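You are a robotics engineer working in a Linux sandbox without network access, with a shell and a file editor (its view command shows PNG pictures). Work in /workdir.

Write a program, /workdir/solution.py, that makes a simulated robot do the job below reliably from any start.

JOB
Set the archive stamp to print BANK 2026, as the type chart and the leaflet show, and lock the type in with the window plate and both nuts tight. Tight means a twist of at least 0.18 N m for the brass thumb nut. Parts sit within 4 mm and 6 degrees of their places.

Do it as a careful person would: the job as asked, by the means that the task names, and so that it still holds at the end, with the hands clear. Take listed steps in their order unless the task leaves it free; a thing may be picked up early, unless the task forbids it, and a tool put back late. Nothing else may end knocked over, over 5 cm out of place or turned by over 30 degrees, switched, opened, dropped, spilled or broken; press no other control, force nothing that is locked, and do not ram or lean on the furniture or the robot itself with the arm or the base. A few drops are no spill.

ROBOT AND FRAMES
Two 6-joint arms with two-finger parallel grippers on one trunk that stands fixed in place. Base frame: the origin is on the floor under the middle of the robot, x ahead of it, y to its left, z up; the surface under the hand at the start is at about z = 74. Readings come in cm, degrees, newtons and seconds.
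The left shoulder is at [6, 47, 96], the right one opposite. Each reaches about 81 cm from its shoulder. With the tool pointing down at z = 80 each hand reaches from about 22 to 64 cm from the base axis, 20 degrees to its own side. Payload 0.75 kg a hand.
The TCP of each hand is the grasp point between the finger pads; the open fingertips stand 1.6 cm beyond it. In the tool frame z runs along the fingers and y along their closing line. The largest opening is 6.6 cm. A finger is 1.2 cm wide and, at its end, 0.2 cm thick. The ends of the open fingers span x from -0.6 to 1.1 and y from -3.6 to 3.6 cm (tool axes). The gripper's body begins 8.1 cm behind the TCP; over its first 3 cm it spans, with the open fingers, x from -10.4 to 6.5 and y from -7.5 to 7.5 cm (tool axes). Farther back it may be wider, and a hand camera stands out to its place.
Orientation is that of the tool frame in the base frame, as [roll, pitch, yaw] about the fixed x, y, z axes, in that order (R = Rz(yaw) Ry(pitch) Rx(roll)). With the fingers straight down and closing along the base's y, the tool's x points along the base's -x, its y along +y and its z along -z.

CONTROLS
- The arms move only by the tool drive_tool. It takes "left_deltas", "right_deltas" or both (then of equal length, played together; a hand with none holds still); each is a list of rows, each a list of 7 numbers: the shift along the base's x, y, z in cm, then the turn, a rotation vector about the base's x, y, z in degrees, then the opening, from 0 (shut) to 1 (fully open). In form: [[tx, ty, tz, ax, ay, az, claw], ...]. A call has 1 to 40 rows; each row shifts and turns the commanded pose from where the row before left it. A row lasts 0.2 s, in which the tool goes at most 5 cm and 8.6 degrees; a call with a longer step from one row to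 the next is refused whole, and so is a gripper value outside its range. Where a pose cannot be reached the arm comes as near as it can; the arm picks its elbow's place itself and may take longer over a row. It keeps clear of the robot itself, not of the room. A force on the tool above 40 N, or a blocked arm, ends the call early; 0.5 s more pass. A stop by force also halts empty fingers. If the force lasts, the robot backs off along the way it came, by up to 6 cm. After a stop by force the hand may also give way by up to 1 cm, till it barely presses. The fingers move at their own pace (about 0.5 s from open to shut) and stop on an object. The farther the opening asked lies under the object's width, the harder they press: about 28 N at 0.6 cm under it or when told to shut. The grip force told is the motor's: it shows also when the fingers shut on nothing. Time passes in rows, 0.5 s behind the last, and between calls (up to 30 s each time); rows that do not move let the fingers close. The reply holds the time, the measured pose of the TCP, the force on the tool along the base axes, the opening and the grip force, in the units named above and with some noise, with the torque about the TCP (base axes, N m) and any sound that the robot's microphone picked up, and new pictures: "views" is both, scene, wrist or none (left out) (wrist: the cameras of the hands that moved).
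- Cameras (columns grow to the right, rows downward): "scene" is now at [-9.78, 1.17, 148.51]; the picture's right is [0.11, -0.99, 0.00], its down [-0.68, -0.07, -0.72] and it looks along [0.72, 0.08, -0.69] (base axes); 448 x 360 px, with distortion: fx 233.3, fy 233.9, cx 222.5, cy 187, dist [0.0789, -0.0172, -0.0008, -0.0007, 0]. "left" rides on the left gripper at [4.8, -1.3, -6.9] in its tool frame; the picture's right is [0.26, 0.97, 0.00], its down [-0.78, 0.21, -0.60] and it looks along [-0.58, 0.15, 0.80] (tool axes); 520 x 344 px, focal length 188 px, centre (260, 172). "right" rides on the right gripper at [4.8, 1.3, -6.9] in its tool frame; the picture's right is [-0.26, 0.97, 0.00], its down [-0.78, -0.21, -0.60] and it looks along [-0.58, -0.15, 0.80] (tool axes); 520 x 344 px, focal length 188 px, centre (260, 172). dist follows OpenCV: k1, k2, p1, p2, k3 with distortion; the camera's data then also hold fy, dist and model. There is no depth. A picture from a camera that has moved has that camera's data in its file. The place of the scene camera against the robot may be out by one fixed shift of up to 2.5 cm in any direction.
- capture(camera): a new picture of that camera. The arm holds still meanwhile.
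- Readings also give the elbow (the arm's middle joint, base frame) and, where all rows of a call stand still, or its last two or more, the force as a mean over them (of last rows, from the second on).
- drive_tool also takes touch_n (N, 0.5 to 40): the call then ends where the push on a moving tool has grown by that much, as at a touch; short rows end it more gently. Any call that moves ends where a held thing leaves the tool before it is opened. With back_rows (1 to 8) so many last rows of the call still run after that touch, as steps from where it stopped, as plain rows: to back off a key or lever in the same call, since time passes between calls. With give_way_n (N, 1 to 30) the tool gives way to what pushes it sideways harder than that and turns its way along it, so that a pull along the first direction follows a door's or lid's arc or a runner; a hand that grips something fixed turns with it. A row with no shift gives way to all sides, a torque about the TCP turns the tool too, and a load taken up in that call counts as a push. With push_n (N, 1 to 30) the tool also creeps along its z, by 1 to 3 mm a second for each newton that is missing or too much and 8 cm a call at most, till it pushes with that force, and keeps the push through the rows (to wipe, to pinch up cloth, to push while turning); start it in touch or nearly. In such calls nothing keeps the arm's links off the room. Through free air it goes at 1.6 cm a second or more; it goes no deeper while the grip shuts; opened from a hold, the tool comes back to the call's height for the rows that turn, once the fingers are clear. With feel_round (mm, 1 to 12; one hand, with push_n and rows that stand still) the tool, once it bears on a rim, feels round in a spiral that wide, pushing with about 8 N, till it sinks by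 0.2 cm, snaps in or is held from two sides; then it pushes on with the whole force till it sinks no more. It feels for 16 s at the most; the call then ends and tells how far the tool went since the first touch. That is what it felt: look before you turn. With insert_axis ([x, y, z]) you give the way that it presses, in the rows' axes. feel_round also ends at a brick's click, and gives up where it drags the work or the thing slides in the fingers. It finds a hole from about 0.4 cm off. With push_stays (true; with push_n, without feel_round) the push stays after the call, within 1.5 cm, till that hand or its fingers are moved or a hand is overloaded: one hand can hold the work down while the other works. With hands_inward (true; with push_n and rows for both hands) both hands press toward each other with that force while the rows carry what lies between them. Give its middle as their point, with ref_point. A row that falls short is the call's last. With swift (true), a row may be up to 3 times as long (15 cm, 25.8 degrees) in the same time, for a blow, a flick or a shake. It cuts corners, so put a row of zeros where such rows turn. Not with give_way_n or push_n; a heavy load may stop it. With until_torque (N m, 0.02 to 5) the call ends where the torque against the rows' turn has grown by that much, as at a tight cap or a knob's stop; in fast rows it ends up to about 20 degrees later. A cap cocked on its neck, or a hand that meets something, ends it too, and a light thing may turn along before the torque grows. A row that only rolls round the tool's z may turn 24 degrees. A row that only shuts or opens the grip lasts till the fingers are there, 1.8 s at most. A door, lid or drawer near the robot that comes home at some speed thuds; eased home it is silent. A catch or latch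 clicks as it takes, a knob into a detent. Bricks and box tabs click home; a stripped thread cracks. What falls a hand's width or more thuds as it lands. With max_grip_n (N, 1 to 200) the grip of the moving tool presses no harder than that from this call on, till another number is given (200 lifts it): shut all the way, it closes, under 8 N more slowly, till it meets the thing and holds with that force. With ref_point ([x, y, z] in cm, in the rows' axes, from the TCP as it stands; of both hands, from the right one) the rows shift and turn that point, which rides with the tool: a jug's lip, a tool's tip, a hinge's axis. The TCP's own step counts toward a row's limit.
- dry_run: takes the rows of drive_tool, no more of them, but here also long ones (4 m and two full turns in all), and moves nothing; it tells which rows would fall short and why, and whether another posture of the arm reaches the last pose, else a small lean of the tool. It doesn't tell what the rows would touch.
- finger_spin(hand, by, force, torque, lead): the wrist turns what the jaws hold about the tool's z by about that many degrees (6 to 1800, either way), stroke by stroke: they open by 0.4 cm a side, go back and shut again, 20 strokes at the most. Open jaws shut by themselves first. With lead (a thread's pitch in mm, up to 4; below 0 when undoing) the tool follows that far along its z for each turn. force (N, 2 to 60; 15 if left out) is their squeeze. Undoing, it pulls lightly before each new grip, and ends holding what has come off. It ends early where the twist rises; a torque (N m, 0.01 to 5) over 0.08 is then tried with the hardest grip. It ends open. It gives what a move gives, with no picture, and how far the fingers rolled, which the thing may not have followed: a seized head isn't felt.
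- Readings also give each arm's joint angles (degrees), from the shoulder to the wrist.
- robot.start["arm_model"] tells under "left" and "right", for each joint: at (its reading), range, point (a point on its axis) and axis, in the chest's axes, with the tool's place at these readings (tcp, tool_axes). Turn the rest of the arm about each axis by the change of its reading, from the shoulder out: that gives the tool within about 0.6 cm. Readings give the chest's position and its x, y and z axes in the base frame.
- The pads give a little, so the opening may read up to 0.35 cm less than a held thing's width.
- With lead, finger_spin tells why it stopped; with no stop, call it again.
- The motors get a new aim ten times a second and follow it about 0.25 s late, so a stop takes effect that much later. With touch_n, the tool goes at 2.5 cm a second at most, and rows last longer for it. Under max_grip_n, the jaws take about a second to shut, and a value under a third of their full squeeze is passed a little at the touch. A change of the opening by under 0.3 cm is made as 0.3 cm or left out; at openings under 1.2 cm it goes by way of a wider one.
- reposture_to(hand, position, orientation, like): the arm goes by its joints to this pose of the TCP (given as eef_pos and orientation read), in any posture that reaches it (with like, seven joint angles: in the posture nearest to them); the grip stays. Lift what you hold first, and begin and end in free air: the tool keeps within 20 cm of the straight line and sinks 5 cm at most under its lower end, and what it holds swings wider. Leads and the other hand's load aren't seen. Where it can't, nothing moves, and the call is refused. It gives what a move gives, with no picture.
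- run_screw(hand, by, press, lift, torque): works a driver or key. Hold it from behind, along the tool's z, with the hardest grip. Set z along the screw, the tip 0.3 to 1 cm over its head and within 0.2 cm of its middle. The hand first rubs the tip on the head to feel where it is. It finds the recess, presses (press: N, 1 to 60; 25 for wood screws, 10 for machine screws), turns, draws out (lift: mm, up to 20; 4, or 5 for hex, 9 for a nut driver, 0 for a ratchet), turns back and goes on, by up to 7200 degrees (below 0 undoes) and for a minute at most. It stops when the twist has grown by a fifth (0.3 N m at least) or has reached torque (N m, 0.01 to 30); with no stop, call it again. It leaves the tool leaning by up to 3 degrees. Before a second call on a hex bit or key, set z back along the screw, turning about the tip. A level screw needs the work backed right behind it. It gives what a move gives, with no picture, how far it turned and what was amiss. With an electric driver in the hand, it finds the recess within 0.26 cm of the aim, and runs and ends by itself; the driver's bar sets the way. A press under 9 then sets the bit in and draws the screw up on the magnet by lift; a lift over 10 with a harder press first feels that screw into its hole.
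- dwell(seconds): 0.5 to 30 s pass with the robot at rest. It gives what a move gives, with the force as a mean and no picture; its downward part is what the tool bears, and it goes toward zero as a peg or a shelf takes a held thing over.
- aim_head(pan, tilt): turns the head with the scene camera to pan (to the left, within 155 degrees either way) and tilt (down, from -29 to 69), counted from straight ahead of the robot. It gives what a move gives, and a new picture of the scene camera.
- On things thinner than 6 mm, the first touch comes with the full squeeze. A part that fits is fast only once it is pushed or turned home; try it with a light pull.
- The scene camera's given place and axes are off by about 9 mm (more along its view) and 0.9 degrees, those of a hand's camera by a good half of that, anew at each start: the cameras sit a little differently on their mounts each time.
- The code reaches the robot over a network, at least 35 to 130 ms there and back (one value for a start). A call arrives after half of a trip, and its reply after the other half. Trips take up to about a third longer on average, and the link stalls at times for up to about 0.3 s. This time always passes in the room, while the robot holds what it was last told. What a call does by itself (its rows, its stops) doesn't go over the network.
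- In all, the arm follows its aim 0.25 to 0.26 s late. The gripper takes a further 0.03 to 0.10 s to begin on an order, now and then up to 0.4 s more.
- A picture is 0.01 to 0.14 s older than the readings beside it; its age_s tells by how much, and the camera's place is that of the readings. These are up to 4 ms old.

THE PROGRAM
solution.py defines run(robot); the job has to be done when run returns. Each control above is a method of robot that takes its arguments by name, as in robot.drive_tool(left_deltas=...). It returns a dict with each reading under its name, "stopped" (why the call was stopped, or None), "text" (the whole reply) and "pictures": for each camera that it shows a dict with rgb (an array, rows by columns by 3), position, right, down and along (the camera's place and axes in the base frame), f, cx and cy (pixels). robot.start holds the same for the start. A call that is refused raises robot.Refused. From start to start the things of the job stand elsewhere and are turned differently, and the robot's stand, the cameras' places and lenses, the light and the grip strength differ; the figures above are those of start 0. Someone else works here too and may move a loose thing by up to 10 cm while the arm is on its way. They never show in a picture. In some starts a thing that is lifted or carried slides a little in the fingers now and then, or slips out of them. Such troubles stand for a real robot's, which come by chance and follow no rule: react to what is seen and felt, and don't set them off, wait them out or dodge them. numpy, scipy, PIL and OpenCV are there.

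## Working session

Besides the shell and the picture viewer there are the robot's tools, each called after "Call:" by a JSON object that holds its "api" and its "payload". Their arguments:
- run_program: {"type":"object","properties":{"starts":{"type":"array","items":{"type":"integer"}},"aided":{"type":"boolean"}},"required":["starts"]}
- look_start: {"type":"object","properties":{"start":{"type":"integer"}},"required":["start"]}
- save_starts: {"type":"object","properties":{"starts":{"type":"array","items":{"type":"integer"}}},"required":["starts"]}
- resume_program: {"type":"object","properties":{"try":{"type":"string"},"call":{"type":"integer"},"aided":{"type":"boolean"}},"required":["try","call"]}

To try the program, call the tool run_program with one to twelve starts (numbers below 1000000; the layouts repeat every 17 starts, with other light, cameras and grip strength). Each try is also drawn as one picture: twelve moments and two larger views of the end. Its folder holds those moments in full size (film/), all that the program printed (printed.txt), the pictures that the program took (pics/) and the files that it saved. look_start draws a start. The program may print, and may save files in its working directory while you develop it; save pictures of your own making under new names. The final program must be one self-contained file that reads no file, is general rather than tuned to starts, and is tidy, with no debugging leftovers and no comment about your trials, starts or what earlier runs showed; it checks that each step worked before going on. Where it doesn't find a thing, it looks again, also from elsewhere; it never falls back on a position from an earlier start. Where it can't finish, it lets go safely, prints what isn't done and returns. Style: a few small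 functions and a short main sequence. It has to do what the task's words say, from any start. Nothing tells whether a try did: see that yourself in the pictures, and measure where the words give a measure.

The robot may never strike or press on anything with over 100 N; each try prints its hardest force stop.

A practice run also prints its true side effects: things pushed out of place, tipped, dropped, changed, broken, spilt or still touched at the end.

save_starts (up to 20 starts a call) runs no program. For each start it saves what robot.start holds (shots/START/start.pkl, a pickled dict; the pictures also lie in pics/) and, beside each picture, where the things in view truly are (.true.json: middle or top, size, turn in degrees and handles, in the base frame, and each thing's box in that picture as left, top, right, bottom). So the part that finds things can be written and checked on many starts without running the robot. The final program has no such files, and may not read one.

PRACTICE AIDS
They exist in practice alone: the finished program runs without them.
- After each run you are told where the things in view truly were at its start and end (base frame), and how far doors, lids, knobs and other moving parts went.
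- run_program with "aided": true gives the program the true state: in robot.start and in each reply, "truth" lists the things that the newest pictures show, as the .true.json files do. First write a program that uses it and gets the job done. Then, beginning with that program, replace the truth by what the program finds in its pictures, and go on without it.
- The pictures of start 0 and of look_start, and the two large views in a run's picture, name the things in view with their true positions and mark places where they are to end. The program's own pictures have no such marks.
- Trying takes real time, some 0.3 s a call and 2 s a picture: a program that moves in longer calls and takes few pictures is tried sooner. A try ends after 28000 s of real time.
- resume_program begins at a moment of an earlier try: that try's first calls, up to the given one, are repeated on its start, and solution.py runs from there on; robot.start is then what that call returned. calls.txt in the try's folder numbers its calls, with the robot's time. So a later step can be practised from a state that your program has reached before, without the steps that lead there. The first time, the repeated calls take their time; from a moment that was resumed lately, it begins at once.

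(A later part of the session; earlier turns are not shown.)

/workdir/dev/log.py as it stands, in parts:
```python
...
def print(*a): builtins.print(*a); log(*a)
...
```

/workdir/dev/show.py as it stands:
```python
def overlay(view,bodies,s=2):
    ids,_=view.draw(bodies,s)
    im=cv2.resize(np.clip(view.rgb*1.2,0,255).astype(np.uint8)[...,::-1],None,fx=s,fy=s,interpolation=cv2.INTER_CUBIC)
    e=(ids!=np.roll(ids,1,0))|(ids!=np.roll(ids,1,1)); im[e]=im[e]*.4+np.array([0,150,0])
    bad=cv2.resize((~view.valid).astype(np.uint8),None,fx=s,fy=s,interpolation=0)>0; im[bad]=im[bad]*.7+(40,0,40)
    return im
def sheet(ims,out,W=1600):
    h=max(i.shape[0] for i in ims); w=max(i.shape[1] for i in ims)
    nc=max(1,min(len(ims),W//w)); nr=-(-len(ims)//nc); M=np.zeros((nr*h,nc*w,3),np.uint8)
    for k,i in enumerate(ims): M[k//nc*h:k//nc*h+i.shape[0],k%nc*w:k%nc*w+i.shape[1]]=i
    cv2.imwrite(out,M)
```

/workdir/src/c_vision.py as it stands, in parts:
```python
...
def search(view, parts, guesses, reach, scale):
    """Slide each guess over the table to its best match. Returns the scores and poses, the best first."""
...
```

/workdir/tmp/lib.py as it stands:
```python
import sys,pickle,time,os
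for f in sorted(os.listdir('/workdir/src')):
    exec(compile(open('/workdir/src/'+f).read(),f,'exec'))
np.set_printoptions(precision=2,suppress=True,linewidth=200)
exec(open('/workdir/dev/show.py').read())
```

```bash
cd /workdir && cat src/c_where.py src/d_arm.py
```

```text
# ---------------------------------------------------------------- finding the things on the table

MIDDLE = np.array([45, 10, TABLE_Z + 1.5])  # of the part of the table that the hands can reach
LOOSE = (1.5, 1.5, .4, 2, 2, 15)  # how far a thing's guessed pose may be off


class Thing:
    def __init__(self, name, pose, score=0.):
        self.name, self.pose, self.score, self.model = name, pose, score, MODELS[name]

    @property
    def body(self):
        return self.model, self.pose

    @property
    def points(self):
        return apply(self.pose, self.model.points)

    def distance(self, places):
        """From places on the table to the thing's outline."""
        local = apply(inv(self.pose), places)[..., :2]
        return norm(np.maximum(abs(local) - abs(self.model.points[:, :2]).max(0), 0), axis=-1)


def mosaic(views):
    """One view of the table from far above; each place comes from the camera that stood most nearly over it."""
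    total, weights = 0, 1e-6
    for view in views:
        top = view.overhead(MIDDLE, 55, 4)
        weight = (top.valid * blur(np.float32(top.valid), 2) ** 8 / norm(top.rays(), axis=2) ** 10)[..., None]
        total, weights = total + top.rgb * weight, weights + weight
    return View(np.float32(total / weights), weights[..., 0] > 1e-4, at(*MIDDLE + (0, 0, 1000), roll=180), (4000, 220, 220))


def spots(top):
    """Small patches in the mosaic that are less blue than the table round them: their places, and the likely kind."""
    red, green, blue = np.where(top.valid[..., None], top.rgb, np.float32(TABLE)).transpose(2, 0, 1)
    warmth = (red - blue) / (red + blue + 20)
    ground = cv2.morphologyEx(warmth, cv2.MORPH_OPEN, np.ones((23, 23)))
    peaks, places = blur(warmth - ground, 2.5), apply(top.pose, top.rays() * 1000)
    for v, u in zip(*np.nonzero((peaks == grow(peaks, 13)) & (peaks > .03) & (ground < -.07) & (places[..., 0] < 76))):
        r, g, b = (channel[v - 3:v + 4, u - 3:u + 4].mean() for channel in (red, green, blue))
        yield places[v, u], 'spacer' if peaks[v, u] < .17 else 'nut' if g - b > .4 * (r - b) else 'type'


def read_face(view, pose):
    """The glyph that best matches the face of a type, and how well."""
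    x, y = np.mgrid[-1.1:1.11:.1, -.9:.91:.1]
    face = view.sample(apply(pose, np.dstack([x, y, np.full_like(x, 2.6)])))[0][..., 1]
    signs = {name: blur(np.float32(glyph_picture(name)), 8)[10:191:10, 30:171:10] for name in STROKES}
    return max((cv2.matchTemplate(face, sign, cv2.TM_CCOEFF_NORMED).max(), name) for name, sign in signs.items())


def recognise(view, kind, place, others=()):
    """The type, spacer or nut that best explains the view near a place."""
    yaws = {'type': range(0, 360, 15), 'spacer': range(-90, 90, 15), 'nut': [0]}[kind]
    found = []
    for _, pose in search(view, [(MODELS[kind], at())], [at(*place[:2], TABLE_Z, yaw) for yaw in yaws], 1.5, 7)[:3]:
        _, pose = fit(view, MODELS[kind], pose, LOOSE, others, steps=(1,))
        legible, name = read_face(view, pose) if kind == 'type' else (1, kind)
        score, pose = fit(view, MODELS[name], pose, LOOSE, others, steps=(1,), recolour=False)
        found.append(Thing(name, pose, score * legible * view.shows(apply(pose, MODELS[name].points)) ** .5))
    return max(found, key=lambda thing: thing.score)


def find_things(views):
    top, things = mosaic(views), []
    for name, parts in (('block', [(MODELS['block'], at())]), ('plate', [(MODELS['plate'], at(z=REST_HEIGHT)), (MODELS['rest'], at())])):
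        score, pose = search(top, parts, [at(*MIDDLE[:2], TABLE_Z, yaw) for yaw in range(-90, 90, 3)], 35, 3)[0]
        things.append(Thing(name, pose @ parts[0][1], score))
        top.valid &= things[-1].distance(apply(top.pose, top.rays() * 1000)) > (0 if name == 'block' else 1.5)
    for place, kind in spots(top):
        hull = apply(at(*place[:2], TABLE_Z), np.r_[ring(2, 0), ring(1.5, 2.6)])
        nearest = sorted(views, key=lambda view: norm(view.pose[:3, 3] - place) / (view.shows(hull) ** 3 + .01))
        things.append(max((recognise(view, kind, place) for view in nearest[:2]), key=lambda thing: thing.score))
    return things


# ---------------------------------------------------------------- the arms

TRAVEL_Z = TABLE_Z + 11  # at this height of the TCP, hand and load pass over everything


class Arm:
    """One arm with its camera. Its joints are soft and stick, so each is led by its sag and by its friction."""

    def __init__(self, robot, side):
        self.robot, self.side = robot, side
        model, picture = robot.start['arm_model'][side], robot.start['pictures'][side]
        shoulder, elbow, wrist = np.array(model['point'])[[1, 3, 5]]
        self.shoulder = shoulder + robot.start['chest position']
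        self.links = norm([elbow - shoulder, wrist - elbow, model['tcp'] - wrist], axis=1)
        self.sag, self.friction = np.array([0, -1.2, -.5, 0, 0, 0]), np.array([.1, 1.1, .45, .15, .18, .5])
        self.error = np.zeros(6)  # from the pose that is read to the pose that the camera shows
        self.load, self.hold = None, None  # the thing in the fingers, and its pose in the tool frame
        self.note(robot.start)
        self.opening = min(self.width, 6.6)
        self.told_mount = inv(self.reading) @ told_camera(picture)
        self.mount = true_mount(picture, self.told_mount, self.width)
        self.aim(self.reading)

    def note(self, reply):
        self.reply, self.width = reply, reply[self.side + '_width']
        self.reading = at(*reply[self.side + '_eef_pos'], *reply[self.side + '_orientation'][::-1])

    @property
    def pose(self):
        return moved(self.reading, self.error)

    def look(self):
        picture = self.robot.capture(camera=self.side)['pictures'][self.side]
        self.reading = told_camera(picture) @ inv(self.told_mount)
        view = hand_view(picture, self.pose @ self.mount)
        fingers = np.zeros(view.valid.shape, np.uint8)
        for hull in finger_hulls(self.width):
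            cv2.fillConvexPoly(fingers, cv2.convexHull(np.int32(view.pixel(apply(self.pose, hull)).round())), 1)
        view.valid = grow(fingers, 5) == 0
        return view

    def align(self, view, seen, true):
        """Correct the poses of the hand and its view, so that what was seen at one pose lies at the other."""
        self.error = gap(self.reading, true @ inv(seen) @ self.pose)
        view.pose = self.pose @ self.mount

    def stretch(self, pose):
        return norm(apply(pose, (0, 0, -self.links[2])) - self.shoulder)

    def joints(self, pose):
        upper, fore, hand = self.links
        x, y, z = apply(pose, (0, 0, -hand)) - self.shoulder
        span = np.clip(self.stretch(pose), 5, upper + fore - .1)
        yaw, slope = np.degrees([np.arctan2(y, x), np.arctan2(-z, np.hypot(x, y))])
        rise, fall = (np.degrees(np.arccos((a * a + span * span - b * b) / (2 * a * span)))
                      for a, b in ((upper, fore), (fore, upper)))
        wrist = inv(at(yaw=yaw, pitch=slope + fall)) @ pose @ at(pitch=-90)
        return np.r_[yaw, slope - rise, rise + fall, Rotation.from_matrix(wrist[:3, :3]).as_euler('XYX', degrees=True)]

    def tool(self, q):
        upper, fore, hand = self.links
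        return (at(*self.shoulder, q[0], q[1]) @ at(upper, pitch=q[2]) @ at(fore, roll=q[3])
                @ at(pitch=q[4], roll=q[5]) @ at(hand, pitch=90))

    def reaches(self, pose, limit=59.3):
        pose = moved(pose, -self.error)
        if not 18 < self.stretch(pose) < limit:
            return False
        swivel, bend, roll = self.joints(pose)[3:]
        return abs(swivel) < 110 and 22 < bend < 108 and abs(roll) < 160

    def aim(self, command):
        """Give the commanded pose outright, so that later steps count from a known one."""
        angles = Rotation.from_matrix(command[:3, :3]).as_euler('xyz', degrees=True)
        self.command = command
        self.note(self.robot.reposture_to(hand=self.side, position=list(command[:3, 3]), orientation=list(angles),
                                          like=self.reply[self.side + '_joint angles']))

    def send(self, commands, **options):
        rows = []
        for command in commands:
            step = gap(self.command, command)
            count = int(max(norm(step[:3]) / 4.8, norm(step[3:]) / 8.4)) + 1
            rows += [[*step / count, self.opening / 6.6]] * count
            self.command = command
        for first in range(0, len(rows), 40):
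            self.note(self.robot.drive_tool(**{self.side + '_deltas': rows[first:first + 40]}, **options))
            if self.reply['stopped']:
                reason = self.reply['stopped']
                self.aim(self.reading)
                raise Trouble(reason)

    def glide(self, *goals, pace=3.):
        """Go through the goals on straight lines. Returns the last joint angles and the side each was led from."""
        q = self.joints(self.reading)
        side = np.clip((self.joints(self.command) - q - self.sag) / self.friction, -1, 1)
        commands = []
        for goal in goals:
            first, goal = q, moved(goal, -self.error)
            start, last = self.tool(first), self.joints(goal)
            count = 3 + int(max(norm(goal[:3, 3] - start[:3, 3]) / pace, abs(last - first)[3:].max() / 7) * 1.3)
            for share in (1 - np.cos(np.linspace(0, np.pi, count + 1)[1:])) / 2:
                way = self.tool(first + share * (last - first))
                way[:3, 3] = start[:3, 3] + share * (goal[:3, 3] - start[:3, 3])
                before, q = q, self.joints(way)
                side = np.clip(side + (q - before) / .08, -1, 1)
                commands.append(self.tool(q + self.sag + side * self.friction))
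        self.send(commands)
        return q, side

    def move(self, *goals, within=.3, tries=4):
        """Go through free air, and correct till the hand is that near to the last goal."""
        for _ in range(tries):
            before = self.joints(self.reading)
            q, side = self.glide(*goals)
            short = np.clip(q - self.joints(self.reading), -1, 1)
            far = abs(q - before).max() > 8
            self.sag = np.clip(self.sag + short * (.8 if far else .45), -4, 4)
            self.friction = np.clip(self.friction + short * side * (.03 if far else .1), (.08, .8, .3, .1, .1, .1), 1.6)
            goals = goals[-1:]
            if norm(gap(self.pose, goals[0]) * (1, 1, .5, .1, .1, .1)) < within:
                return

    def travel(self, goal, within=.6):
        """Go up, over and down."""
        corners = [raised(pose, TRAVEL_Z - pose[2, 3]) for pose in (self.pose, goal) if pose[2, 3] < TRAVEL_Z - .5]
        self.move(*corners, goal, within=within)

    def park(self):
        place = at(self.shoulder[0] + 26, self.shoulder[1], TRAVEL_Z + 6) @ DOWN
        if norm(gap(self.pose, place)[:3]) > 5:
            self.travel(place, within=5)

    def roll(self, to, pace=23., **options):
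        """Turn the last joint to that angle, or till a given torque. Returns the angle reached."""
        command, angle = self.command, to - self.joints(self.command)[5]
        count = int(abs(angle) / pace) + 1
        rows = [[0, 0, 0, *command[:3, 2] * angle / count, self.opening / 6.6]] * count
        self.note(self.robot.drive_tool(**{self.side + '_deltas': rows}, **options))
        self.command = command @ at(yaw=angle)
        if self.reply['stopped']:
            self.aim(command @ at(yaw=self.joints(self.reading)[5] - self.joints(command)[5]))
        return self.joints(self.reading)[5]

    def relax(self):
        """Stop pressing on anything."""
        self.send([self.tool(self.joints(self.reading) + self.sag)] * 2)

    def grip(self, opening):
        self.opening = opening
        self.send([self.command] * 3)
```

```bash
cd /workdir && cat src/e_bench.py src/f_handle.py src/g_job.py
```

```text
# ---------------------------------------------------------------- keeping track of the things

SEEN = .45  # the least score of a match that counts


def upright(pose, z):
    return at(*pose[:2, 3], z, heading(pose))


def viewpoint(arm, x, y, height):
    """The most nearly upright pose of the hand from which its camera sees that place on the table."""
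    bearing = np.degrees(np.arctan2(y - arm.shoulder[1], x - arm.shoulder[0]))
    poses = [at(x, y, TABLE_Z, bearing, -tilt) @ at(yaw=-bearing) @ at(2, 0, height) @ DOWN for tilt in range(0, 45, 3)]
    return next((pose for pose in poses if arm.reaches(pose, 58.5)), poses[-1])


class Bench:
    """Both arms, the block with the parts that are mounted on it, and the loose things."""

    def __init__(self, robot):
        self.left, self.right = Arm(robot, 'left'), Arm(robot, 'right')
        self.block, self.mounted, self.loose, self.surveys = None, [], [], 0

    def use(self, arm):
        (self.right if arm is self.left else self.left).park()
        return arm

    def mount(self, name, pose):
        """From now on, count a part at this pose in the block's frame as a piece of the block."""
        self.mounted.append(name)
        self.block.model = Model(self.block.model.faces + placed(MODELS[name].faces, pose))

    def survey(self):
        """Look over the whole table, each time from other places."""
        aside, views = (0, 3, -3)[self.surveys % 3], []
        self.surveys += 1
        for arm, lanes in ((self.right, (-3, -22)), (self.left, (41, 18))):
            self.use(arm)
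            for y, way in zip(lanes, (1, -1)):
                for x in (25, 34, 43, 52, 61)[::way]:
                    arm.travel(viewpoint(arm, x - abs(aside), y + aside, 14 + aside / 2), within=1.5)
                    views.append(arm.look())
        block, *things = find_things(views)
        self.loose = [thing for thing in things if thing.score > (.35 if thing.name == 'plate' else SEEN)]
        for thing in self.loose:
            thing.pose = upright(thing.pose, TABLE_Z + REST_HEIGHT * (thing.name == 'plate'))
        if self.block is None:
            self.measure_block(block)

    def measure_block(self, block):
        self.left.travel(viewpoint(self.left, *block.pose[:2, 3], 14))
        view = self.left.look()
        _, pose = search(view, [(block.model, at())], [block.pose @ at(yaw=yaw) for yaw in range(-8, 9, 2)], 3, 4)[0]
        score, pose = fit(view, block.model, pose, (1, 1, 1, 2, 2, 3), steps=(4, 2, 1))
        if score < SEEN:
            raise Trouble('the stamp block was not found')
        self.block = Thing('block', upright(pose, TABLE_Z))
        self.left.align(view, pose, self.block.pose)

    def sight_block(self, arm, steps=(2, 1)):
        """Take a picture, and correct the hand's pose by the block in it."""
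        view = arm.look()
        others = [(arm.load.model, arm.pose @ arm.hold)] if arm.load else []
        score, pose = fit(view, self.block.model, self.block.pose, (.6, .6, .6, .3, .3, 1), others, steps)
        if score < SEEN:
            raise Trouble('the stamp block is not in sight')
        arm.align(view, pose, self.block.pose)
        return view

    def sight_load(self, arm, view=None):
        """Measure how the thing sits in the fingers."""
        view, thing = view or arm.look(), arm.load
        across = abs(arm.hold[1, :3])
        slack = np.r_[.3 - .25 * across, .3 + 3 * across]
        score, pose = fit(view, thing.model, arm.pose @ arm.hold, slack, [self.block.body], (4, 2, 1))
        if score < SEEN or arm.width < .5:
            raise Trouble(f'{thing.name} is not in the fingers as it should be')
        arm.hold = inv(arm.pose) @ pose

    def sight(self, arm, thing, anew=False):
        """Take a picture of a loose thing; correct its place, and the height and lean of the hand."""
        view, z = arm.look(), thing.pose[2, 3]
        if anew and thing.name != 'plate':
            match = recognise(view, 'type' if thing.name in STROKES else thing.name, thing.pose[:3, 3])
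            if match.name != thing.name or match.score < SEEN:
                raise Trouble(f'{thing.name} is no longer where it was')
            thing.pose = upright(match.pose, z)
        others = [(MODELS['rest'], raised(thing.pose, -REST_HEIGHT))] if thing.name == 'plate' else []
        score, pose = fit(view, thing.model, thing.pose, (1, 1, .4, 1.5, 1.5, 6), others, (8, 4, 2, 1) if others and anew else (2, 1))
        if score < SEEN:
            raise Trouble(f'{thing.name} is no longer where it was')
        thing.pose = upright(pose, z)
        arm.align(view, pose, thing.pose)

    def find(self, name, arm):
        matches = [thing for thing in self.loose if thing.name == name]
        if not matches:
            raise Trouble(f'{name} was not found')
        return min(matches, key=lambda thing: -thing.score if name == 'spacer' else norm(thing.pose[:3, 3] - arm.shoulder))


# ---------------------------------------------------------------- taking things and putting them down

def grip_pose(thing, yaw, tilt=0):
    """A pose of the tool, in the frame of the thing, that holds it. At yaw 0 the fingers close along its y."""
    pad_height = {'nut': .95, 'plate': .3, 'spacer': 1.75}.get(thing.name, 1.9)
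    off_centre = 2.5 * (thing.name == 'plate')  # so that the camera sees an end of the window from above
    return at(z=pad_height, yaw=yaw) @ at(-off_centre, pitch=tilt) @ at(z=1) @ DOWN


def span(thing, grip):
    """How wide the thing is between the fingers."""
    if thing.name in WIDTH:
        return 2.2 if abs(grip[0, 1]) > .7 else WIDTH[thing.name]
    return 2.6 if thing.name == 'nut' else 4.6


def hand_outline(opening):
    """Points on the outside of the fingers, the gripper's body and the camera, in the tool frame."""
    edges = [((x0, s * (opening / 2 + .3), 1.6), (x1, s * (opening / 2 + 1.8), -3)) for s in (-1, 1) for x0, x1 in ((-.4, -1.3), (.65, 1.9))]
    edges += [((x, -7.5, -8.1), (x, 7.5, -8.1)) for x in (-10.4, -5, 2, 6.5)] + [((7.5, -3.5, -6), (7.5, 3.5, -6))]
    return np.concatenate([np.linspace(a, b, 10) for a, b in edges])


def is_free(bench, thing, pose, opening):
    """Whether the hand at that pose keeps clear of the table and of all other things."""
    points = apply(pose, hand_outline(opening))
    others = [other for other in (bench.block, *bench.loose) if other is not thing]
    return points[:, 2].min() > TABLE_Z and not any(
        ((other.distance(points) < .3) & (points[:, 2] < other.points[:, 2].max() + .3)).any() for other in others)


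def can_take(bench, arm, thing, pose, grip):
    tool = pose @ grip
    return (arm.reaches(tool) and arm.reaches(tool @ at(z=-7), 60) and arm.reaches(raised(tool, 6), 60)
            and is_free(bench, thing, tool, span(thing, grip) + 1.4))


def take(bench, arm, thing, grip):
    def tool():
        """A round thing keeps the heading that the grip was chosen for."""
        return at(*thing.pose[:3, 3], planned if thing.name == 'nut' else heading(thing.pose)) @ grip

    planned, width = heading(thing.pose), span(thing, grip)
    bench.use(arm).opening = min(width + 1.6, 6.6)
    arm.travel(tool() @ at(z=-7.5))
    bench.sight(arm, thing, anew=True)
    arm.move(tool() @ at(z=-3.5))
    bench.sight(arm, thing)
    arm.move(tool() @ at(z=-2), tool(), within=.15)
    arm.grip(0)
    if not -.5 < arm.width - width < .25:
        raise Trouble(f'the fingers missed {thing.name}')
    bench.loose.remove(thing)
    arm.load, arm.hold = thing, inv(arm.pose) @ thing.pose
    arm.hold[1, 3] = 0
    arm.move(raised(arm.pose, 3.5), within=1)


def press_down(arm, pose, depth=.5):
    """Lower the load to a pose and on, till something bears it. Returns how far above the pose it stays."""
    for count in (1, 2, 3):
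        arm.glide(raised(pose, -depth * count) @ inv(arm.hold), pace=1)
        above = (arm.pose @ arm.hold)[2, 3] - pose[2, 3]
        if above > .3 - depth * count:
            break
    return above


def let_go(arm, room=1.4):
    arm.relax()
    thing, thing.pose = arm.load, arm.pose @ arm.hold
    arm.load = None
    arm.grip(min(arm.width + room, 6.6))
    return thing


def put_down(bench, arm, pose):
    arm.travel(raised(pose, 1.5) @ inv(arm.hold), within=.4)
    bench.sight_load(arm)
    press_down(arm, pose)
    thing = let_go(arm, 1.8)
    thing.pose = upright(thing.pose, TABLE_Z)
    bench.loose.append(thing)
    arm.move(arm.pose @ at(z=-4), within=1)


def free_poses(bench, thing):
    """Places on the table with room round them, those in front of the block first."""
    places = np.array([(x, y, TABLE_Z) for x in range(27, 61, 2) for y in range(-31, 50, 2)], float)
    room = np.min([other.distance(places) for other in (bench.block, *bench.loose) if other is not thing], 0)
    places = places[room > 4]
    places = places[np.argsort(norm(places[:, :2] - (33, 1), axis=1))[:25]]
    return [at(*place, yaw) for place in places for yaw in sorted(range(-180, 180, 15), key=abs)]


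def relay(bench, thing, arm, wanted):
    """Set the thing down at a place from which that arm can take it with one of the wanted grips."""
    yaws = range(0, 360, 15 if thing.name == 'nut' else 90)
    targets = [pose for pose in free_poses(bench, thing) if any(arm.reaches(pose @ grip, 58.5) for grip in wanted)]
    for tilt in sorted(range(-48, 49, 4), key=abs):
        grips = [(helper, grip_pose(thing, yaw, tilt)) for helper in (bench.right, bench.left) for yaw in yaws]
        for helper, grip in sorted(grips, key=lambda pair: abs(pair[0].joints(thing.pose @ pair[1])[3:] * (2, 0, 1)).sum()):
            if can_take(bench, helper, thing, thing.pose, grip):
                for pose in targets:
                    if can_take(bench, helper, thing, pose, grip):
                        take(bench, helper, thing, grip)
                        return put_down(bench, helper, at(*pose[:3, 3], heading(pose @ grip @ helper.hold)))
    raise Trouble(f'{thing.name} is out of reach')


def fetch(bench, name, arm, yaws):
    """Get the thing upright into that hand, with the tool turned against it by one of the yaws."""
    thing = bench.find(name, arm)
    wanted = [grip_pose(thing, yaw) for yaw in yaws]
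    for _ in range(3):
        for grip in wanted:
            if can_take(bench, arm, thing, thing.pose, grip):
                return take(bench, arm, thing, at(y=.3 * (name == 'spacer')) @ grip)
        relay(bench, thing, arm, wanted)
    raise Trouble(f'{name} could not be brought into reach')


# ---------------------------------------------------------------- the job

ROW = ('B', 'A', 'N', 'K', 'spacer', '2', '0', '2', '6')  # from the right end of the channel


def set_type(bench, name):
    """Dip the front edge of the foot into the channel, draw it against the wall, straighten up and slide it home."""
    arm, half, depth = bench.left, WIDTH[name] / 2, RIM - FLOOR
    start = sum(WIDTH[other] for other in bench.mounted) - HALF_LENGTH
    slot = bench.block.pose @ at(1.5 - HALF_WIDTH, start + half, FLOOR)
    aside = min(.4, HALF_LENGTH - start - 2 * half - .2)

    def piece(x, y, z, tilt):
        return slot @ at(x - 1.5, y, z, pitch=-tilt, roll=-2) @ at(1.5)

    fetch(bench, name, arm, [-90])
    arm.travel(piece(.4, .5, 4, 10) @ inv(arm.hold))
    bench.sight_load(arm, bench.sight_block(arm, (8, 4, 2, 1)))
    arm.move(piece(.4, .5, depth + .6, 10) @ inv(arm.hold), within=.2)
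    bench.sight_load(arm, bench.sight_block(arm))
    for way in ((.4, aside, depth + .4, 10), (.4, aside, .15, 10), (-.25, aside, .15, 10), (-.25, aside, .1, 0), (0, -.4, .1, 0)):
        arm.glide(piece(*way) @ inv(arm.hold), pace=.5)
    above = press_down(arm, piece(0, -.3, 0, 0))
    bench.sight_load(arm, bench.sight_block(arm))
    thing = let_go(arm)
    arm.move(raised(arm.pose, 4), within=1)
    view = bench.sight_block(arm)
    score, thing.pose = fit(view, thing.model, slot, (.2, .3, .2, 2, 2, 2), [bench.block.body])
    print('SET', name, '%.2f %.2f' % (above, score), gap(slot, thing.pose))
    bench.mount(name, at(0, start + half, FLOOR))


def set_plate(bench):
    """Hook a corner of the window over the end of the row, draw it against the row, level the plate and press it down."""
    arm, seat = bench.left, bench.block.pose @ at(z=RIM)
    top = FLOOR + 2.55 - RIM

    def plate(x, y, z, pitch=0, roll=0):
        return seat @ at(x - 1.1, y + HALF_LENGTH, z, 0, pitch, roll) @ at(1.1, -HALF_LENGTH) @ inv(arm.hold)

    fetch(bench, 'plate', arm, [-90])
    arm.travel(plate(.35, .3, top + 2.5, 9, -1.5))
    bench.sight_load(arm, bench.sight_block(arm, (8, 4, 2, 1)))
    arm.move(plate(.35, .3, top + .7, 9, -1.5), within=.2)
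    bench.sight_load(arm, bench.sight_block(arm))
    for way in ((.35, .3, top + .4, 9, -1.5), (.35, .3, top - .4, 9, -1.5), (.3, -.35, top - .4, 9, -1.5), (.3, -.2, top - .4, 9), (-.3, -.2, top - .4, 9), (-.3, -.1, top - .6), (-.1, .2, top - .8), (-.1,.45,top-1), (0,0,top-1.5), (-.1, .1, -.4), (0,0,-1)):
        arm.glide(plate(*way), pace=.5)
        v=arm.look()
        sc,p=fit(v,arm.load.model,arm.pose@arm.hold,(.1,.2,.2,2,2,1),[bench.block.body])
        print(np.array(way), gap(seat, arm.pose @ arm.hold),gap(seat,p))
    thing = let_go(arm)
    arm.move(raised(arm.pose, 4), within=1)
    view = arm.look()
    score, thing.pose = fit(view, thing.model, seat, (.2, .3, .2, 2, 2, 2), [bench.block.body])
    print('SET plate %.2f' % score, gap(seat, thing.pose))
    bench.mount('plate', at(z=RIM))
```

```bash
cd /workdir && cat dev/log.py dev/r1.py dev/r3.py dev/r4.py mk.sh res.sh; ls runs tmp shots
```

```text
# ======== DEV ========
import pickle, time, os, builtins, traceback
np.set_printoptions(precision=2,suppress=True,linewidth=250,formatter={'float':'{:.2f}'.format})
exec(open('/workdir/dev/show.py').read()) if False else None
LOG=open('dev.txt','w'); FITS=[]; NPIC=[0]; CALLS=[0]; TRUTH={}; QUIET=[0]
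def log(*a): builtins.print(f'[{CALLS[0]}]',*a,file=LOG,flush=True)
def print(*a): builtins.print(*a); log(*a)
class Spy:
    def __init__(s,r): s._r=r; s.start=r.start; s.Refused=r.Refused
    def __getattr__(s,n):
        f=getattr(s._r,n)
        def g(**k):
            r=f(**k); CALLS[0]+=1
            if r.get('truth'): TRUTH['now']=r['truth']
            if r.get('stopped') or 'sound' in r['text']: log(n,'STOPPED',r.get('stopped'),r['text'].split('head pan')[-1][18:300].replace('\n',' | '))
            return r
        return g
def wrap(cls,name,after):
    f=getattr(cls,name)
    def g(s,*a,**k):
        r=f(s,*a,**k); after(s,r,*a,**k); return r
    setattr(cls,name,g)
wrap(Arm,'glide',lambda s,r,*g,**k: log(' ',s.side[0],'to',g[-1][:3,3],'off',-gap(s.pose,g[-1]),'w',s.width,'sag',s.sag,'fr',s.friction))
wrap(Arm,'align',lambda s,r,*a: log('   error',s.side[0],s.error))
wrap(Arm,'grip',lambda s,r,o: log('   grip',o,s.width))
wrap(Arm,'roll',lambda s,r,to,*a,**k: log('   roll',to,k,'-> %.1f'%r,'Tz',s.reply[s.side+'_torque'][2],'w',s.width,s.pose[:3,3]))
def _looked(s,v):
    NPIC[0]+=1; v.n=CALLS[0]
wrap(Arm,'look',_looked)
MOUNTS=[]
wrap(Bench,'mount',lambda s,r,n,p: MOUNTS.append((n,p)))
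def mname(o): return ([n for n,m in MODELS.items() if m is o]+['block'])[0]
_fit=fit
def fit(view,model,guess,slack,others=(),*a,**k):
    score,pose=_fit(view,model,guess,slack,others,*a,**k)
    name=[mname(model)]
    if name and hasattr(view,'n') and not QUIET[0]:
        log('   fit',name[0],'%.2f'%score,gap(at(),inv(guess)@pose))
        FITS.append(dict(n=view.n,name=name[0],rgb=np.uint8(np.clip(view.rgb,0,255)),valid=np.packbits(view.valid),pose=view.pose,lens=view.lens,guess=guess,slack=slack,out=pose,score=score,args=(a,k),
                         others=[(mname(o),p) for o,p in others],mounts=list(MOUNTS)))
    return score,pose
_recognise=recognise
def recognise(*a,**k):
    QUIET[0]+=1; t=_recognise(*a,**k); QUIET[0]-=1
    log('   recognise',t.name,'%.2f'%t.score,t.pose[:3,3],'%.0f'%heading(t.pose)); return t
_find_things=find_things
def find_things(views):
    pickle.dump([(np.uint8(np.clip(v.rgb,0,255)),v.valid,v.pose,v.lens) for v in views],open(f'survey{CALLS[0]}.pkl','wb'))
    return _find_things(views)
def checkpoint(bench,tag):
    arms={a.side:{k:v for k,v in vars(a).items() if k not in ('robot','load','reply')} for a in (bench.left,bench.right)}
    pack=lambda L:[(t.name,t.pose,t.score) for t in L]
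    pickle.dump(dict(arms=arms,load={a.side:pack([a.load] if a.load else []) for a in (bench.left,bench.right)},block=pack([bench.block]),mounted=MOUNTS,loose=pack(bench.loose),calls=CALLS[0],surveys=bench.surveys),open(f'state_{tag}.pkl','wb'))
    log('CHECKPOINT',tag)
def restore(robot,blob):
    d=pickle.loads(blob); b=Bench.__new__(Bench); un=lambda L:[Thing(*t) for t in L]
    for side,v in d['arms'].items():
        a=Arm.__new__(Arm); vars(a).update(v); a.robot=robot; a.load=(un(d['load'][side])+[None])[0]; setattr(b,side,a)
    b.block=un(d['block'])[0]; b.mounted=[]; [b.mount(*m) for m in d['mounted']]; b.loose=un(d['loose']); b.surveys=d['surveys']; CALLS[0]=d['calls']
    return b
def finish():
    pickle.dump(FITS,open('fits.pkl','wb')); print('cpu %.0f s, pictures'%time.process_time(),NPIC[0])
def run(robot):
    robot=Spy(robot)
    try:
        bench=Bench(robot); bench.survey(); checkpoint(bench,'0')
        print(' '.join('%s:%.2f'%(t.name,t.score) for t in bench.loose))
        for k,name in enumerate(ROW):
            set_type(bench,name); checkpoint(bench,k+1)
    except Exception: print(traceback.format_exc())
    finish()
def set_nut(bench, arm, side):
    stud = bench.block.pose @ at(0, side * STUD_Y, STUD_TOP)
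    yaws = sorted(range(-180, 180, 15), key=abs)
    fetch(bench, 'nut', arm, yaws)
    checkpoint(bench,'held%d'%side)
    screw(bench, arm, side)
def screw(bench, arm, side):
    stud = bench.block.pose @ at(0, side * STUD_Y, STUD_TOP)
    bearing = heading(at(yaw=np.degrees(np.arctan2(*(stud[:3,3]-arm.shoulder)[1::-1]))))
    def nut(x,y,z):
        for tilt in range(0,12):
            axes = (at(yaw=bearing,pitch=-tilt) @ at(yaw=-90*side-bearing) @ DOWN)[:3,:3]
            tool = frame(apply(stud,(x,y,z)) - axes @ arm.hold[:3,3], axes)
            if arm.reaches(tool, 59.9): break
        return tool
    arm.travel(nut(0,0,2.5))
    bench.sight_load(arm, bench.sight_block(arm, (8, 4, 2, 1)))
    arm.move(nut(0,0,.5), within=.12)
    bench.sight_load(arm, bench.sight_block(arm))
    arm.move(nut(0,0,.3), within=.1)
    checkpoint(bench,'over%d'%side)
    def rep(t):
        bench.sight_load(arm, bench.sight_block(arm))
        print(t,(inv(stud)@arm.pose@arm.hold)[:3,3],'lean %.1f %.1f'%(lean(arm.pose),lean(arm.pose@arm.hold)))
    rep('hover')
    arm.glide(nut(0,0,-.7),pace=.5); rep('down')
    arm.glide(nut(.4,0,-.7),pace=.5); rep('x+')
    arm.glide(nut(-.4,0,-.7),pace=.5); rep('x-')
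    arm.glide(nut(0,0,-.7),pace=.5); rep('0')
    for k in range(4):
        r=arm.robot.finger_spin(hand=arm.side,by=1080,lead=1.,torque=.3); arm.note(r); arm.command=arm.reading
        print(r['text'])
        v=bench.sight_block(arm)
        sc,p=fit(v,MODELS['nut'],arm.pose@arm.hold,(.3,.3,.5,2,2,.1),[bench.block.body])
        print('nut %.2f'%sc,(inv(stud)@p)[:3,3],'tool',(inv(stud)@arm.pose)[:3,3],arm.joints(arm.reading))
def run(robot):
    robot=Spy(robot)
    try:
        bench=restore(robot,BLOB)
        set_nut(bench,bench.left,1)
    except Exception: print(traceback.format_exc())
    finish()
def roll(arm, angle, pace=23.5, **options):
    count = int(abs(angle) / pace) + 1
    before=arm.joints(arm.reading)[5]; aim=arm.command
    r=arm.robot.drive_tool(**{arm.side + '_deltas': [[0, 0, 0, *arm.command[:3, 2] * angle / count, arm.opening / 6.6]] * count}, **options)
    arm.note(r)
    arm.command = aim @ at(yaw=angle)
    print('roll %.0f -> %.1f (%.0f)'%(before,arm.joints(arm.reading)[5],arm.joints(arm.command)[5]),'Tz',r[arm.side+'_torque'][2],'w',arm.width,(inv(STUD)@arm.pose)[:3,3],'t',r['time'],r['text'].split('head pan')[1][18:120],str(r['stopped'])[:50])
    if r['stopped']:
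        if 'left the tool' in r['stopped'] or 'limit' in r['stopped']: raise Trouble(r['stopped'])
        sync(arm,aim@at(yaw=arm.joints(arm.reading)[5]-arm.joints(aim)[5]))
    return r['stopped']
def sync(arm,pose):
    arm.note(arm.robot.reposture_to(hand=arm.side,position=list(pose[:3,3]),orientation=list(Rotation.from_matrix(pose[:3,:3]).as_euler('xyz',degrees=True)),like=arm.reply[arm.side+'_joint angles']))
    arm.command=pose
def truth(arm):
    arm.look()
    t=min((t for t in TRUTH['now'] if 'nut' in t['name']),key=lambda t:abs(t['centre'][1]-21)); print('   true',t['centre'],t['yaw'],t['tilt'],t['foot_top_z'])
def run(robot):
    global STUD
    robot=Spy(robot)
    try:
        bench=restore(robot,BLOB); arm=bench.left; side=1
        STUD=stud = bench.block.pose @ at(0, side * STUD_Y, STUD_TOP)
        def nut(x,y,z):
            axes = (at(yaw=-90*side) @ DOWN)[:3,:3]
            return frame(apply(stud,(x,y,z)) - axes @ arm.hold[:3,3], axes)
        roll(arm,165-arm.joints(arm.command)[5],12,until_torque=.15)
        arm.glide(raised(arm.pose,1.2)); print('pull',(inv(STUD)@arm.pose)[:3,3]); truth(arm); arm.relax()
        for k in range(9):
            arm.grip(3.6)
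            roll(arm,-160-arm.joints(arm.command)[5]); arm.grip(0)
            st=roll(arm,320,23.5 if k<5 else 12,until_torque=.15); truth(arm)
            if st: break
        checkpoint(bench,'seat')
        arm.grip(3.6); roll(arm,-arm.joints(arm.command)[5]); arm.grip(0)
        for k in range(14):
            roll(arm,2 if k<8 else 5); truth(arm)
    except Exception: print(traceback.format_exc())
    finish()
#!/bin/bash
# mk.sh [dev main]: build solution.py
cd /workdir
if [ -z "$1" ]; then cat src/*.py > solution.py; else cat src/*.py dev/log.py "$@" > solution.py; fi
python -m py_compile solution.py
#!/bin/bash
# res.sh RUN TAG main.py : build a solution that resumes from a checkpoint
cd /workdir
python - "$1" "$2" <<'PY'
import sys,base64,pickle
b=open(f'runs/{sys.argv[1]}/state_{sys.argv[2]}.pkl','rb').read()
open('dev/blob.py','w').write(f"import base64\nBLOB=base64.b64decode({base64.b64encode(b)!r})\n")
print('resume at call',pickle.loads(b)['calls'])
PY
./mk.sh dev/blob.py $3
runs:
002_start1
003_start0
004_start0
005_start13
006_start13
006_start2
007_start1
007_start2
007_start6
007_start9
008_start1
008_start2
009_start1
009_start2
009_start6
009_start9
010_start1
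011_start1
012_start1
013_start1
014_start1
015_start1
016_start1
017_start1
018_start1
019_start1
019_start2
019_start6
019_start9

shots:
0
1
10
11
12
13
14
15
16
2
3
4
5
6
7
8
9

tmp:
a.png
b.png
blk.pkl
blk2.pkl
c.png
common.py
crop.py
eye13.pkl
fits.py
fk.py
g
gly.pkl
lib.py
n1.py
n2.py
p1.py
pl.py
prof.py
reach.py
s0_left.png
s0_right.png
s0_scene.png
t.py
t10.py
t11.py
t12.py
t2.py
t3.py
t4.py
t5.py
t6.py
t7.py
t8.py
t9.py
typ.pkl
up.py
v1.py
v2.py
v3.py
views.pkl
x.py
z.py
```

```bash
cd /workdir && ls start0/pics runs/017_start1 runs/019_start1 && cat runs/017_start1/printed.txt | cut -c1-220 | tail -50; cat dev/r2.py dev/r5.py; cat tmp/fits.py tmp/z.py tmp/pl.py
```

```text
runs/017_start1:
calls.txt
dev.txt
film
film.png
fits.pkl
pics
printed.txt
solution.py
state_on.pkl

runs/019_start1:
calls.txt
dev.txt
film
film.png
fits.pkl
pics
printed.txt
solution.py
survey44.pkl

start0/pics:
000_left.json
000_left.png
000_right.json
000_right.png
000_scene.json
000_scene.png
[-0.05 -1.33 -0.46 0.31 0.04 -0.25] [0.14 1.26 0.48 0.38 0.43 0.25]
[-0.03 -0.27 0.25]
   true [44.9, 21.1, 80.3] 36.0 4 [79.7, 81.0]
[0.06 -0.15 -0.78]
   true [45.0, 21.2, 79.3] 43.0 0 [78.8, 79.9]
roll 57 -> 86.2 (87) Tz 0.16 w 2.43 [-0.08 -0.20 1.35] t 563.4 None
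   true [45.1, 21.2, 79.3] 15.0 0 [78.8, 79.9]
roll 86 -> 116.4 (117) Tz 0.19 w 2.43 [-0.27 -0.02 1.18] t 564.8 None
   true [45.1, 21.2, 79.3] -14.0 0 [78.8, 79.9]
roll 116 -> 146.9 (147) Tz 0.03 w 2.43 [-0.28 0.22 1.12] t 566.2 None
   true [45.1, 21.2, 79.3] -44.0 0 [78.7, 79.9]
   true [45.1, 21.2, 79.3] -44.0 0 [78.8, 79.9]
roll 147 -> -148.5 (-150) Tz 0.0 w 3.62 [-0.18 0.06 0.81] t 571.7 None
roll -149 -> -49.7 (-50) Tz 0.12 w 2.43 [-0.08 0.25 0.76] t 575.8 None
   true [44.9, 21.3, 79.3] -144.0 0 [78.7, 79.8]
roll -50 -> 50.1 (50) Tz 0.03 w 2.43 [-0.01 0.32 0.73] t 578.2 None
   true [45.0, 21.2, 79.2] 116.0 0 [78.7, 79.8]
roll 50 -> 149.8 (150) Tz 0.03 w 2.43 [0.00 0.25 0.71] t 580.6 None
   true [44.9, 21.2, 79.2] 16.0 0 [78.7, 79.8]
   true [44.9, 21.2, 79.2] 15.0 0 [78.7, 79.8]
roll 150 -> -148.6 (-149) Tz -0.02 w 3.62 [-0.06 0.11 0.66] t 585.7 None
roll -149 -> -49.9 (-49) Tz 0.05 w 2.43 [-0.07 0.20 0.63] t 589.4 None
   true [45.0, 21.2, 79.2] -84.0 0 [78.6, 79.7]
roll -50 -> 50.3 (51) Tz -0.03 w 2.43 [0.02 0.35 0.59] t 592.6 None
   true [45.0, 21.2, 79.2] 176.0 0 [78.6, 79.7]
roll 50 -> 150.1 (151) Tz 0.08 w 2.43 [0.07 0.26 0.57] t 595.4 None
   true [44.9, 21.2, 79.1] 76.0 0 [78.6, 79.7]
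   true [44.9, 21.2, 79.1] 76.0 0 [78.6, 79.7]
roll 150 -> -148.7 (-149) Tz 0.03 w 3.62 [-0.14 0.12 0.55] t 600.9 None
roll -149 -> -49.9 (-49) Tz 0.04 w 2.43 [-0.09 0.23 0.50] t 605.0 None
   true [44.9, 21.3, 79.1] -24.0 0 [78.6, 79.7]
roll -50 -> 50.1 (51) Tz 0.1 w 2.43 [-0.04 0.33 0.48] t 608.6 None
   true [44.9, 21.2, 79.1] -124.0 0 [78.5, 79.6]
roll 50 -> 149.9 (151) Tz 0.08 w 2.43 [0.02 0.30 0.45] t 611.0 None
   true [44.9, 21.2, 79.1] 136.0 0 [78.5, 79.6]
cpu 2 s, pictures 19
def run(robot):
    robot=Spy(robot)
    try:
        bench=restore(robot,BLOB)
        set_plate(bench); checkpoint(bench,'p')
    except Exception: print(traceback.format_exc())
    finish()
def run(robot):
    robot=Spy(robot)
    try:
        bench=Bench(robot); bench.survey()
        for arm,side in ((bench.left,1),(bench.right,-1)):
            bench.use(arm); arm.opening=3.6
            stud=bench.block.pose@at(0,side*STUD_Y,STUD_TOP)
            bearing=np.degrees(np.arctan2(*(stud[:3,3]-arm.shoulder)[1::-1]))
            def tool(z):
                for tilt in range(12):
                    t=at(*stud[:3,3]+(0,0,z),bearing,-tilt)@at(yaw=45)@DOWN
                    if arm.reaches(t,59.7): return t
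            arm.travel(tool(5)); bench.sight_block(arm,(8,4,2,1)); arm.move(tool(2.3),within=.15); bench.sight_block(arm)
            A=[];B=[]
            for q in (-135,-45,45,135):
                arm.roll(q); v=arm.look(); sc,p=fit(v,bench.block.model,bench.block.pose,(.6,.6,.6,1,1,1),(),(4,2,1))
                d=apply(p,(0,side*STUD_Y,STUD_TOP))-stud[:3,3]
                print(arm.side,q,'%.2f'%sc,'stud seen off',d,'in tool',d@arm.pose[:3,:3],gap(bench.block.pose,p)[3:],'lean %.1f'%lean(arm.pose))
                A.append(d@arm.pose[:3,:3])
            print('  mean in tool',np.mean(A,0),'mount',gap(arm.told_mount,arm.mount))
            arm.roll(-45)
    except Exception: print(traceback.format_exc())
    finish()
exec(open('/workdir/tmp/lib.py').read())
BM={}
def load(run):
    F=pickle.load(open(f'runs/{run}/fits.pkl','rb'))
    for f in F:
        f['view']=View(np.float32(f['rgb']),np.unpackbits(f['valid'])[:344*520].reshape(344,520)>0,f['pose'],f['lens'])
        key=tuple((n,p.tobytes()) for n,p in f.get('mounts',[]))
        if key not in BM: BM[key]=Model(block_faces()+sum([placed(MODELS[n].faces,p) for n,p in f.get('mounts',[])],[]))
        get=lambda n: BM[key] if n=='block' else MODELS[n]
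        f['model']=get(f['name']); f['oth']=[(get(n),p) for n,p in f['others']]
    return F
if __name__=='__main__' and len(sys.argv)>2:
    F=load(sys.argv[1]); ims=[]
    for n in sys.argv[2:]:
        f=[f for f in F if f['n']==int(n)][-1]
        ims.append(overlay(f['view'],[(f['model'],f['out'])]+f['oth'],2)[:480,120:920])
    sheet(ims,'tmp/a.png')
exec(open('tmp/fits.py').read().split('if __name__')[0])
ims=[]
for a in sys.argv[1:]:
    run,ns=a.split(':'); F=load(run)
    for n in ns.split(','):
        f=[f for f in F if f['n']==int(n)][-1]; v=f['view']
        u0,v0=np.int32(v.pixel(apply(f['out'],f['model'].points.mean(0)))-50).clip(0,(420,244))
        c=View(v.rgb[v0:v0+100,u0:u0+100],v.valid[v0:v0+100,u0:u0+100],v.pose,v.lens-(0,u0,v0))
        ims+=[cv2.resize(np.uint8(np.clip(c.rgb*1.4,0,255))[...,::-1],None,fx=4,fy=4,interpolation=cv2.INTER_CUBIC),overlay(c,[(f['model'],f['out'])]+f['oth'],4)]
sheet(ims,'tmp/a.png')
exec(open('tmp/fits.py').read().split('if __name__')[0])
F=load(sys.argv[1]); ns=sorted({f['n'] for f in F}); print(ns)
ims=[]
for n in [ns[int(k)] if abs(int(k))<40 else int(k) for k in sys.argv[2:]]:
    f=[f for f in F if f['n']==n][-1]
    v=f['view']
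    raw=cv2.resize(np.uint8(np.clip(v.rgb*1.2,0,255))[...,::-1],None,fx=2,fy=2,interpolation=cv2.INTER_CUBIC)
    ims.append(np.hstack([raw[:600,360:740],overlay(f['view'],[(f['model'],f['out'])]+f['oth'],2)[:600,360:740]]))
sheet(ims,'tmp/a.png')
```

View /workdir/start0/pics/000_scene.png

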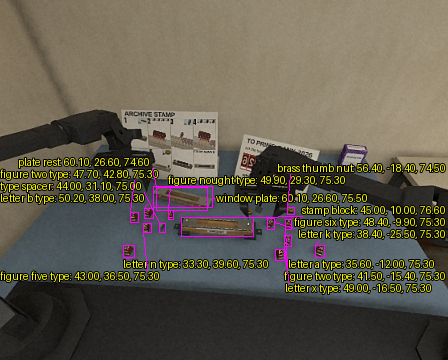

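```bash
cd /workdir && cat tmp/reach.py tmp/lib.py | head -80; grep -n " to \[" runs/019_start6/dev.txt | tail -12 | cut -c1-200; python - <<'E'
import re,glob,numpy as np
for f in sorted(glob.glob('runs/019*/dev.txt')):
    prev=None;out=[]
    for l in open(f):
        m=re.search(r' ([lr]) to \[(.*?)\] off \[(.*?)\]',l)
        if m:
            g=m.group(2);o=np.array(m.group(3).split(),float);n=np.linalg.norm(o*(1,1,.5,.1,.1,.1))
            if prev==g: out[-1].append(round(n,2))
            else: out.append([round(n,2)])
            prev=g
    print(f,[[float(x) for x in o] for o in out if len(o)>2 or (len(o)>1 and o[-1]>.4)])
E
```

```text
import json,glob,numpy as np
for s in range(17):
    T={}
    for c in ('scene','left','right'):
        d=json.load(open(f'shots/{s}/pics/000_{c}.true.json'))
        for t in d['things']: T[(t['name'],tuple(t['centre']))]=t
    out=[]
    for (n,c),t in T.items():
        dl=np.hypot(c[0]-6,c[1]-47); dr=np.hypot(c[0]-6,c[1]+47)
        if n=='window plate': out.insert(0,f"plate {c[0]},{c[1]} yaw {t['yaw']+90:.0f} L{dl:.1f}")
        elif n=='stamp block': out.append(f"blk {c[0]},{c[1]},{t['yaw']+90:.0f}")
        elif min(dl,dr)>59 and 'rest' not in n and n not in('letter x type','figure five type') and ('type' in n or 'nut' in n): out.append(f"{n.split()[1] if 'type' in n else 'nut'}({c[0]:.0f},{c[1]:.0f},{t['yaw']+90:.0f}) L{dl:.0f} R{dr:.0f}")
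    print(s,' | '.join(out))
import sys,pickle,time,os
for f in sorted(os.listdir('/workdir/src')):
    exec(compile(open('/workdir/src/'+f).read(),f,'exec'))
np.set_printoptions(precision=2,suppress=True,linewidth=200)
exec(open('/workdir/dev/show.py').read())
17:[33]   l to [62.27 41.08 88.08] off [-0.06 0.07 -0.14 0.32 0.08 0.11] w 6.6 sag [-0.04 -1.43 -0.13 0.14 -0.14 -0.63] fr [0.11 1.04 0.46 0.15 0.19 0.45]
18:[35]   l to [60.39 19.37 88.06] off [-0.06 0.05 -0.04 -0.14 0.30 0.75] w 6.6 sag [-0.00 -1.42 -0.37 -0.12 -0.00 -0.47] fr [0.11 1.04 0.47 0.14 0.20 0.46]
19:[37]   l to [54.00 18.00 88.00] off [0.05 -0.00 -0.41 0.10 0.10 0.20] w 6.6 sag [-0.04 -1.40 -0.43 -0.03 -0.11 0.10] fr [0.11 1.04 0.47 0.13 0.19 0.44]
20:[39]   l to [45.00 18.00 88.00] off [-0.03 -0.03 0.26 0.00 0.00 0.20] w 6.6 sag [-0.06 -1.75 -0.41 -0.05 0.11 0.25] fr [0.11 1.06 0.47 0.13 0.20 0.43]
21:[41]   l to [36.00 18.00 88.00] off [0.09 -0.02 0.21 -0.20 -0.10 -0.20] w 6.6 sag [-0.02 -1.59 -0.26 -0.05 -0.20 0.45] fr [0.11 1.05 0.48 0.13 0.21 0.43]
22:[43]   l to [27.00 18.00 88.00] off [0.06 -0.01 0.22 -0.50 -0.50 -0.00] w 6.6 sag [-0.10 -1.45 -0.12 0.01 -0.31 0.17] fr [0.12 1.04 0.48 0.13 0.22 0.44]
85:[45]   l to [47.33 10.67 88.00] off [-0.21 -0.07 -0.45 0.20 0.30 -0.60] w 6.6 sag [-0.10 -1.01 -0.35 -0.09 0.03 0.23] fr [0.12 1.03 0.47 0.13 0.20 0.43]
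88:[47]   l to [44.03 21.43 84.10] off [0.04 -0.02 0.06 0.07 0.11 0.48] w 3.6 sag [0.04 -1.20 -0.70 -0.06 0.28 -0.11] fr [0.12 1.02 0.49 0.13 0.21 0.42]
91:[49]   l to [44.03 21.43 81.40] off [-0.05 -0.03 -0.02 0.28 0.21 -0.62] w 3.6 sag [0.04 -1.28 -0.45 -0.06 0.01 0.27] fr [0.12 1.02 0.49 0.13 0.22 0.42]
108:[60]   l to [31.98 46.99 91.00] off [0.02 0.02 0.36 -0.04 -0.65 -0.07] w 3.6 sag [0.09 -1.35 -0.34 -0.13 -0.17 0.08] fr [0.13 1.00 0.52 0.15 0.26 0.38]
109:[61]   r to [44.68 -1.16 84.10] off [-0.27 -0.07 -0.57 -0.37 0.59 -0.25] w 3.6 sag [0.14 -1.03 -0.33 -0.00 0.03 0.53] fr [0.11 1.09 0.43 0.13 0.20 0.42]
112:[63]   r to [44.68 -1.16 81.40] off [0.05 -0.04 -0.09 -0.30 0.26 -0.50] w 3.6 sag [0.07 -1.17 -0.91 -0.16 0.22 0.26] fr [0.10 1.09 0.41 0.12 0.20 0.43]
runs/019_start1/dev.txt [[0.26, 0.38, 0.17, 0.13]]
runs/019_start2/dev.txt [[0.15, 0.36, 0.17, 0.13]]
runs/019_start6/dev.txt []
runs/019_start9/dev.txt [[0.17, 0.42, 0.35, 0.06]]
```

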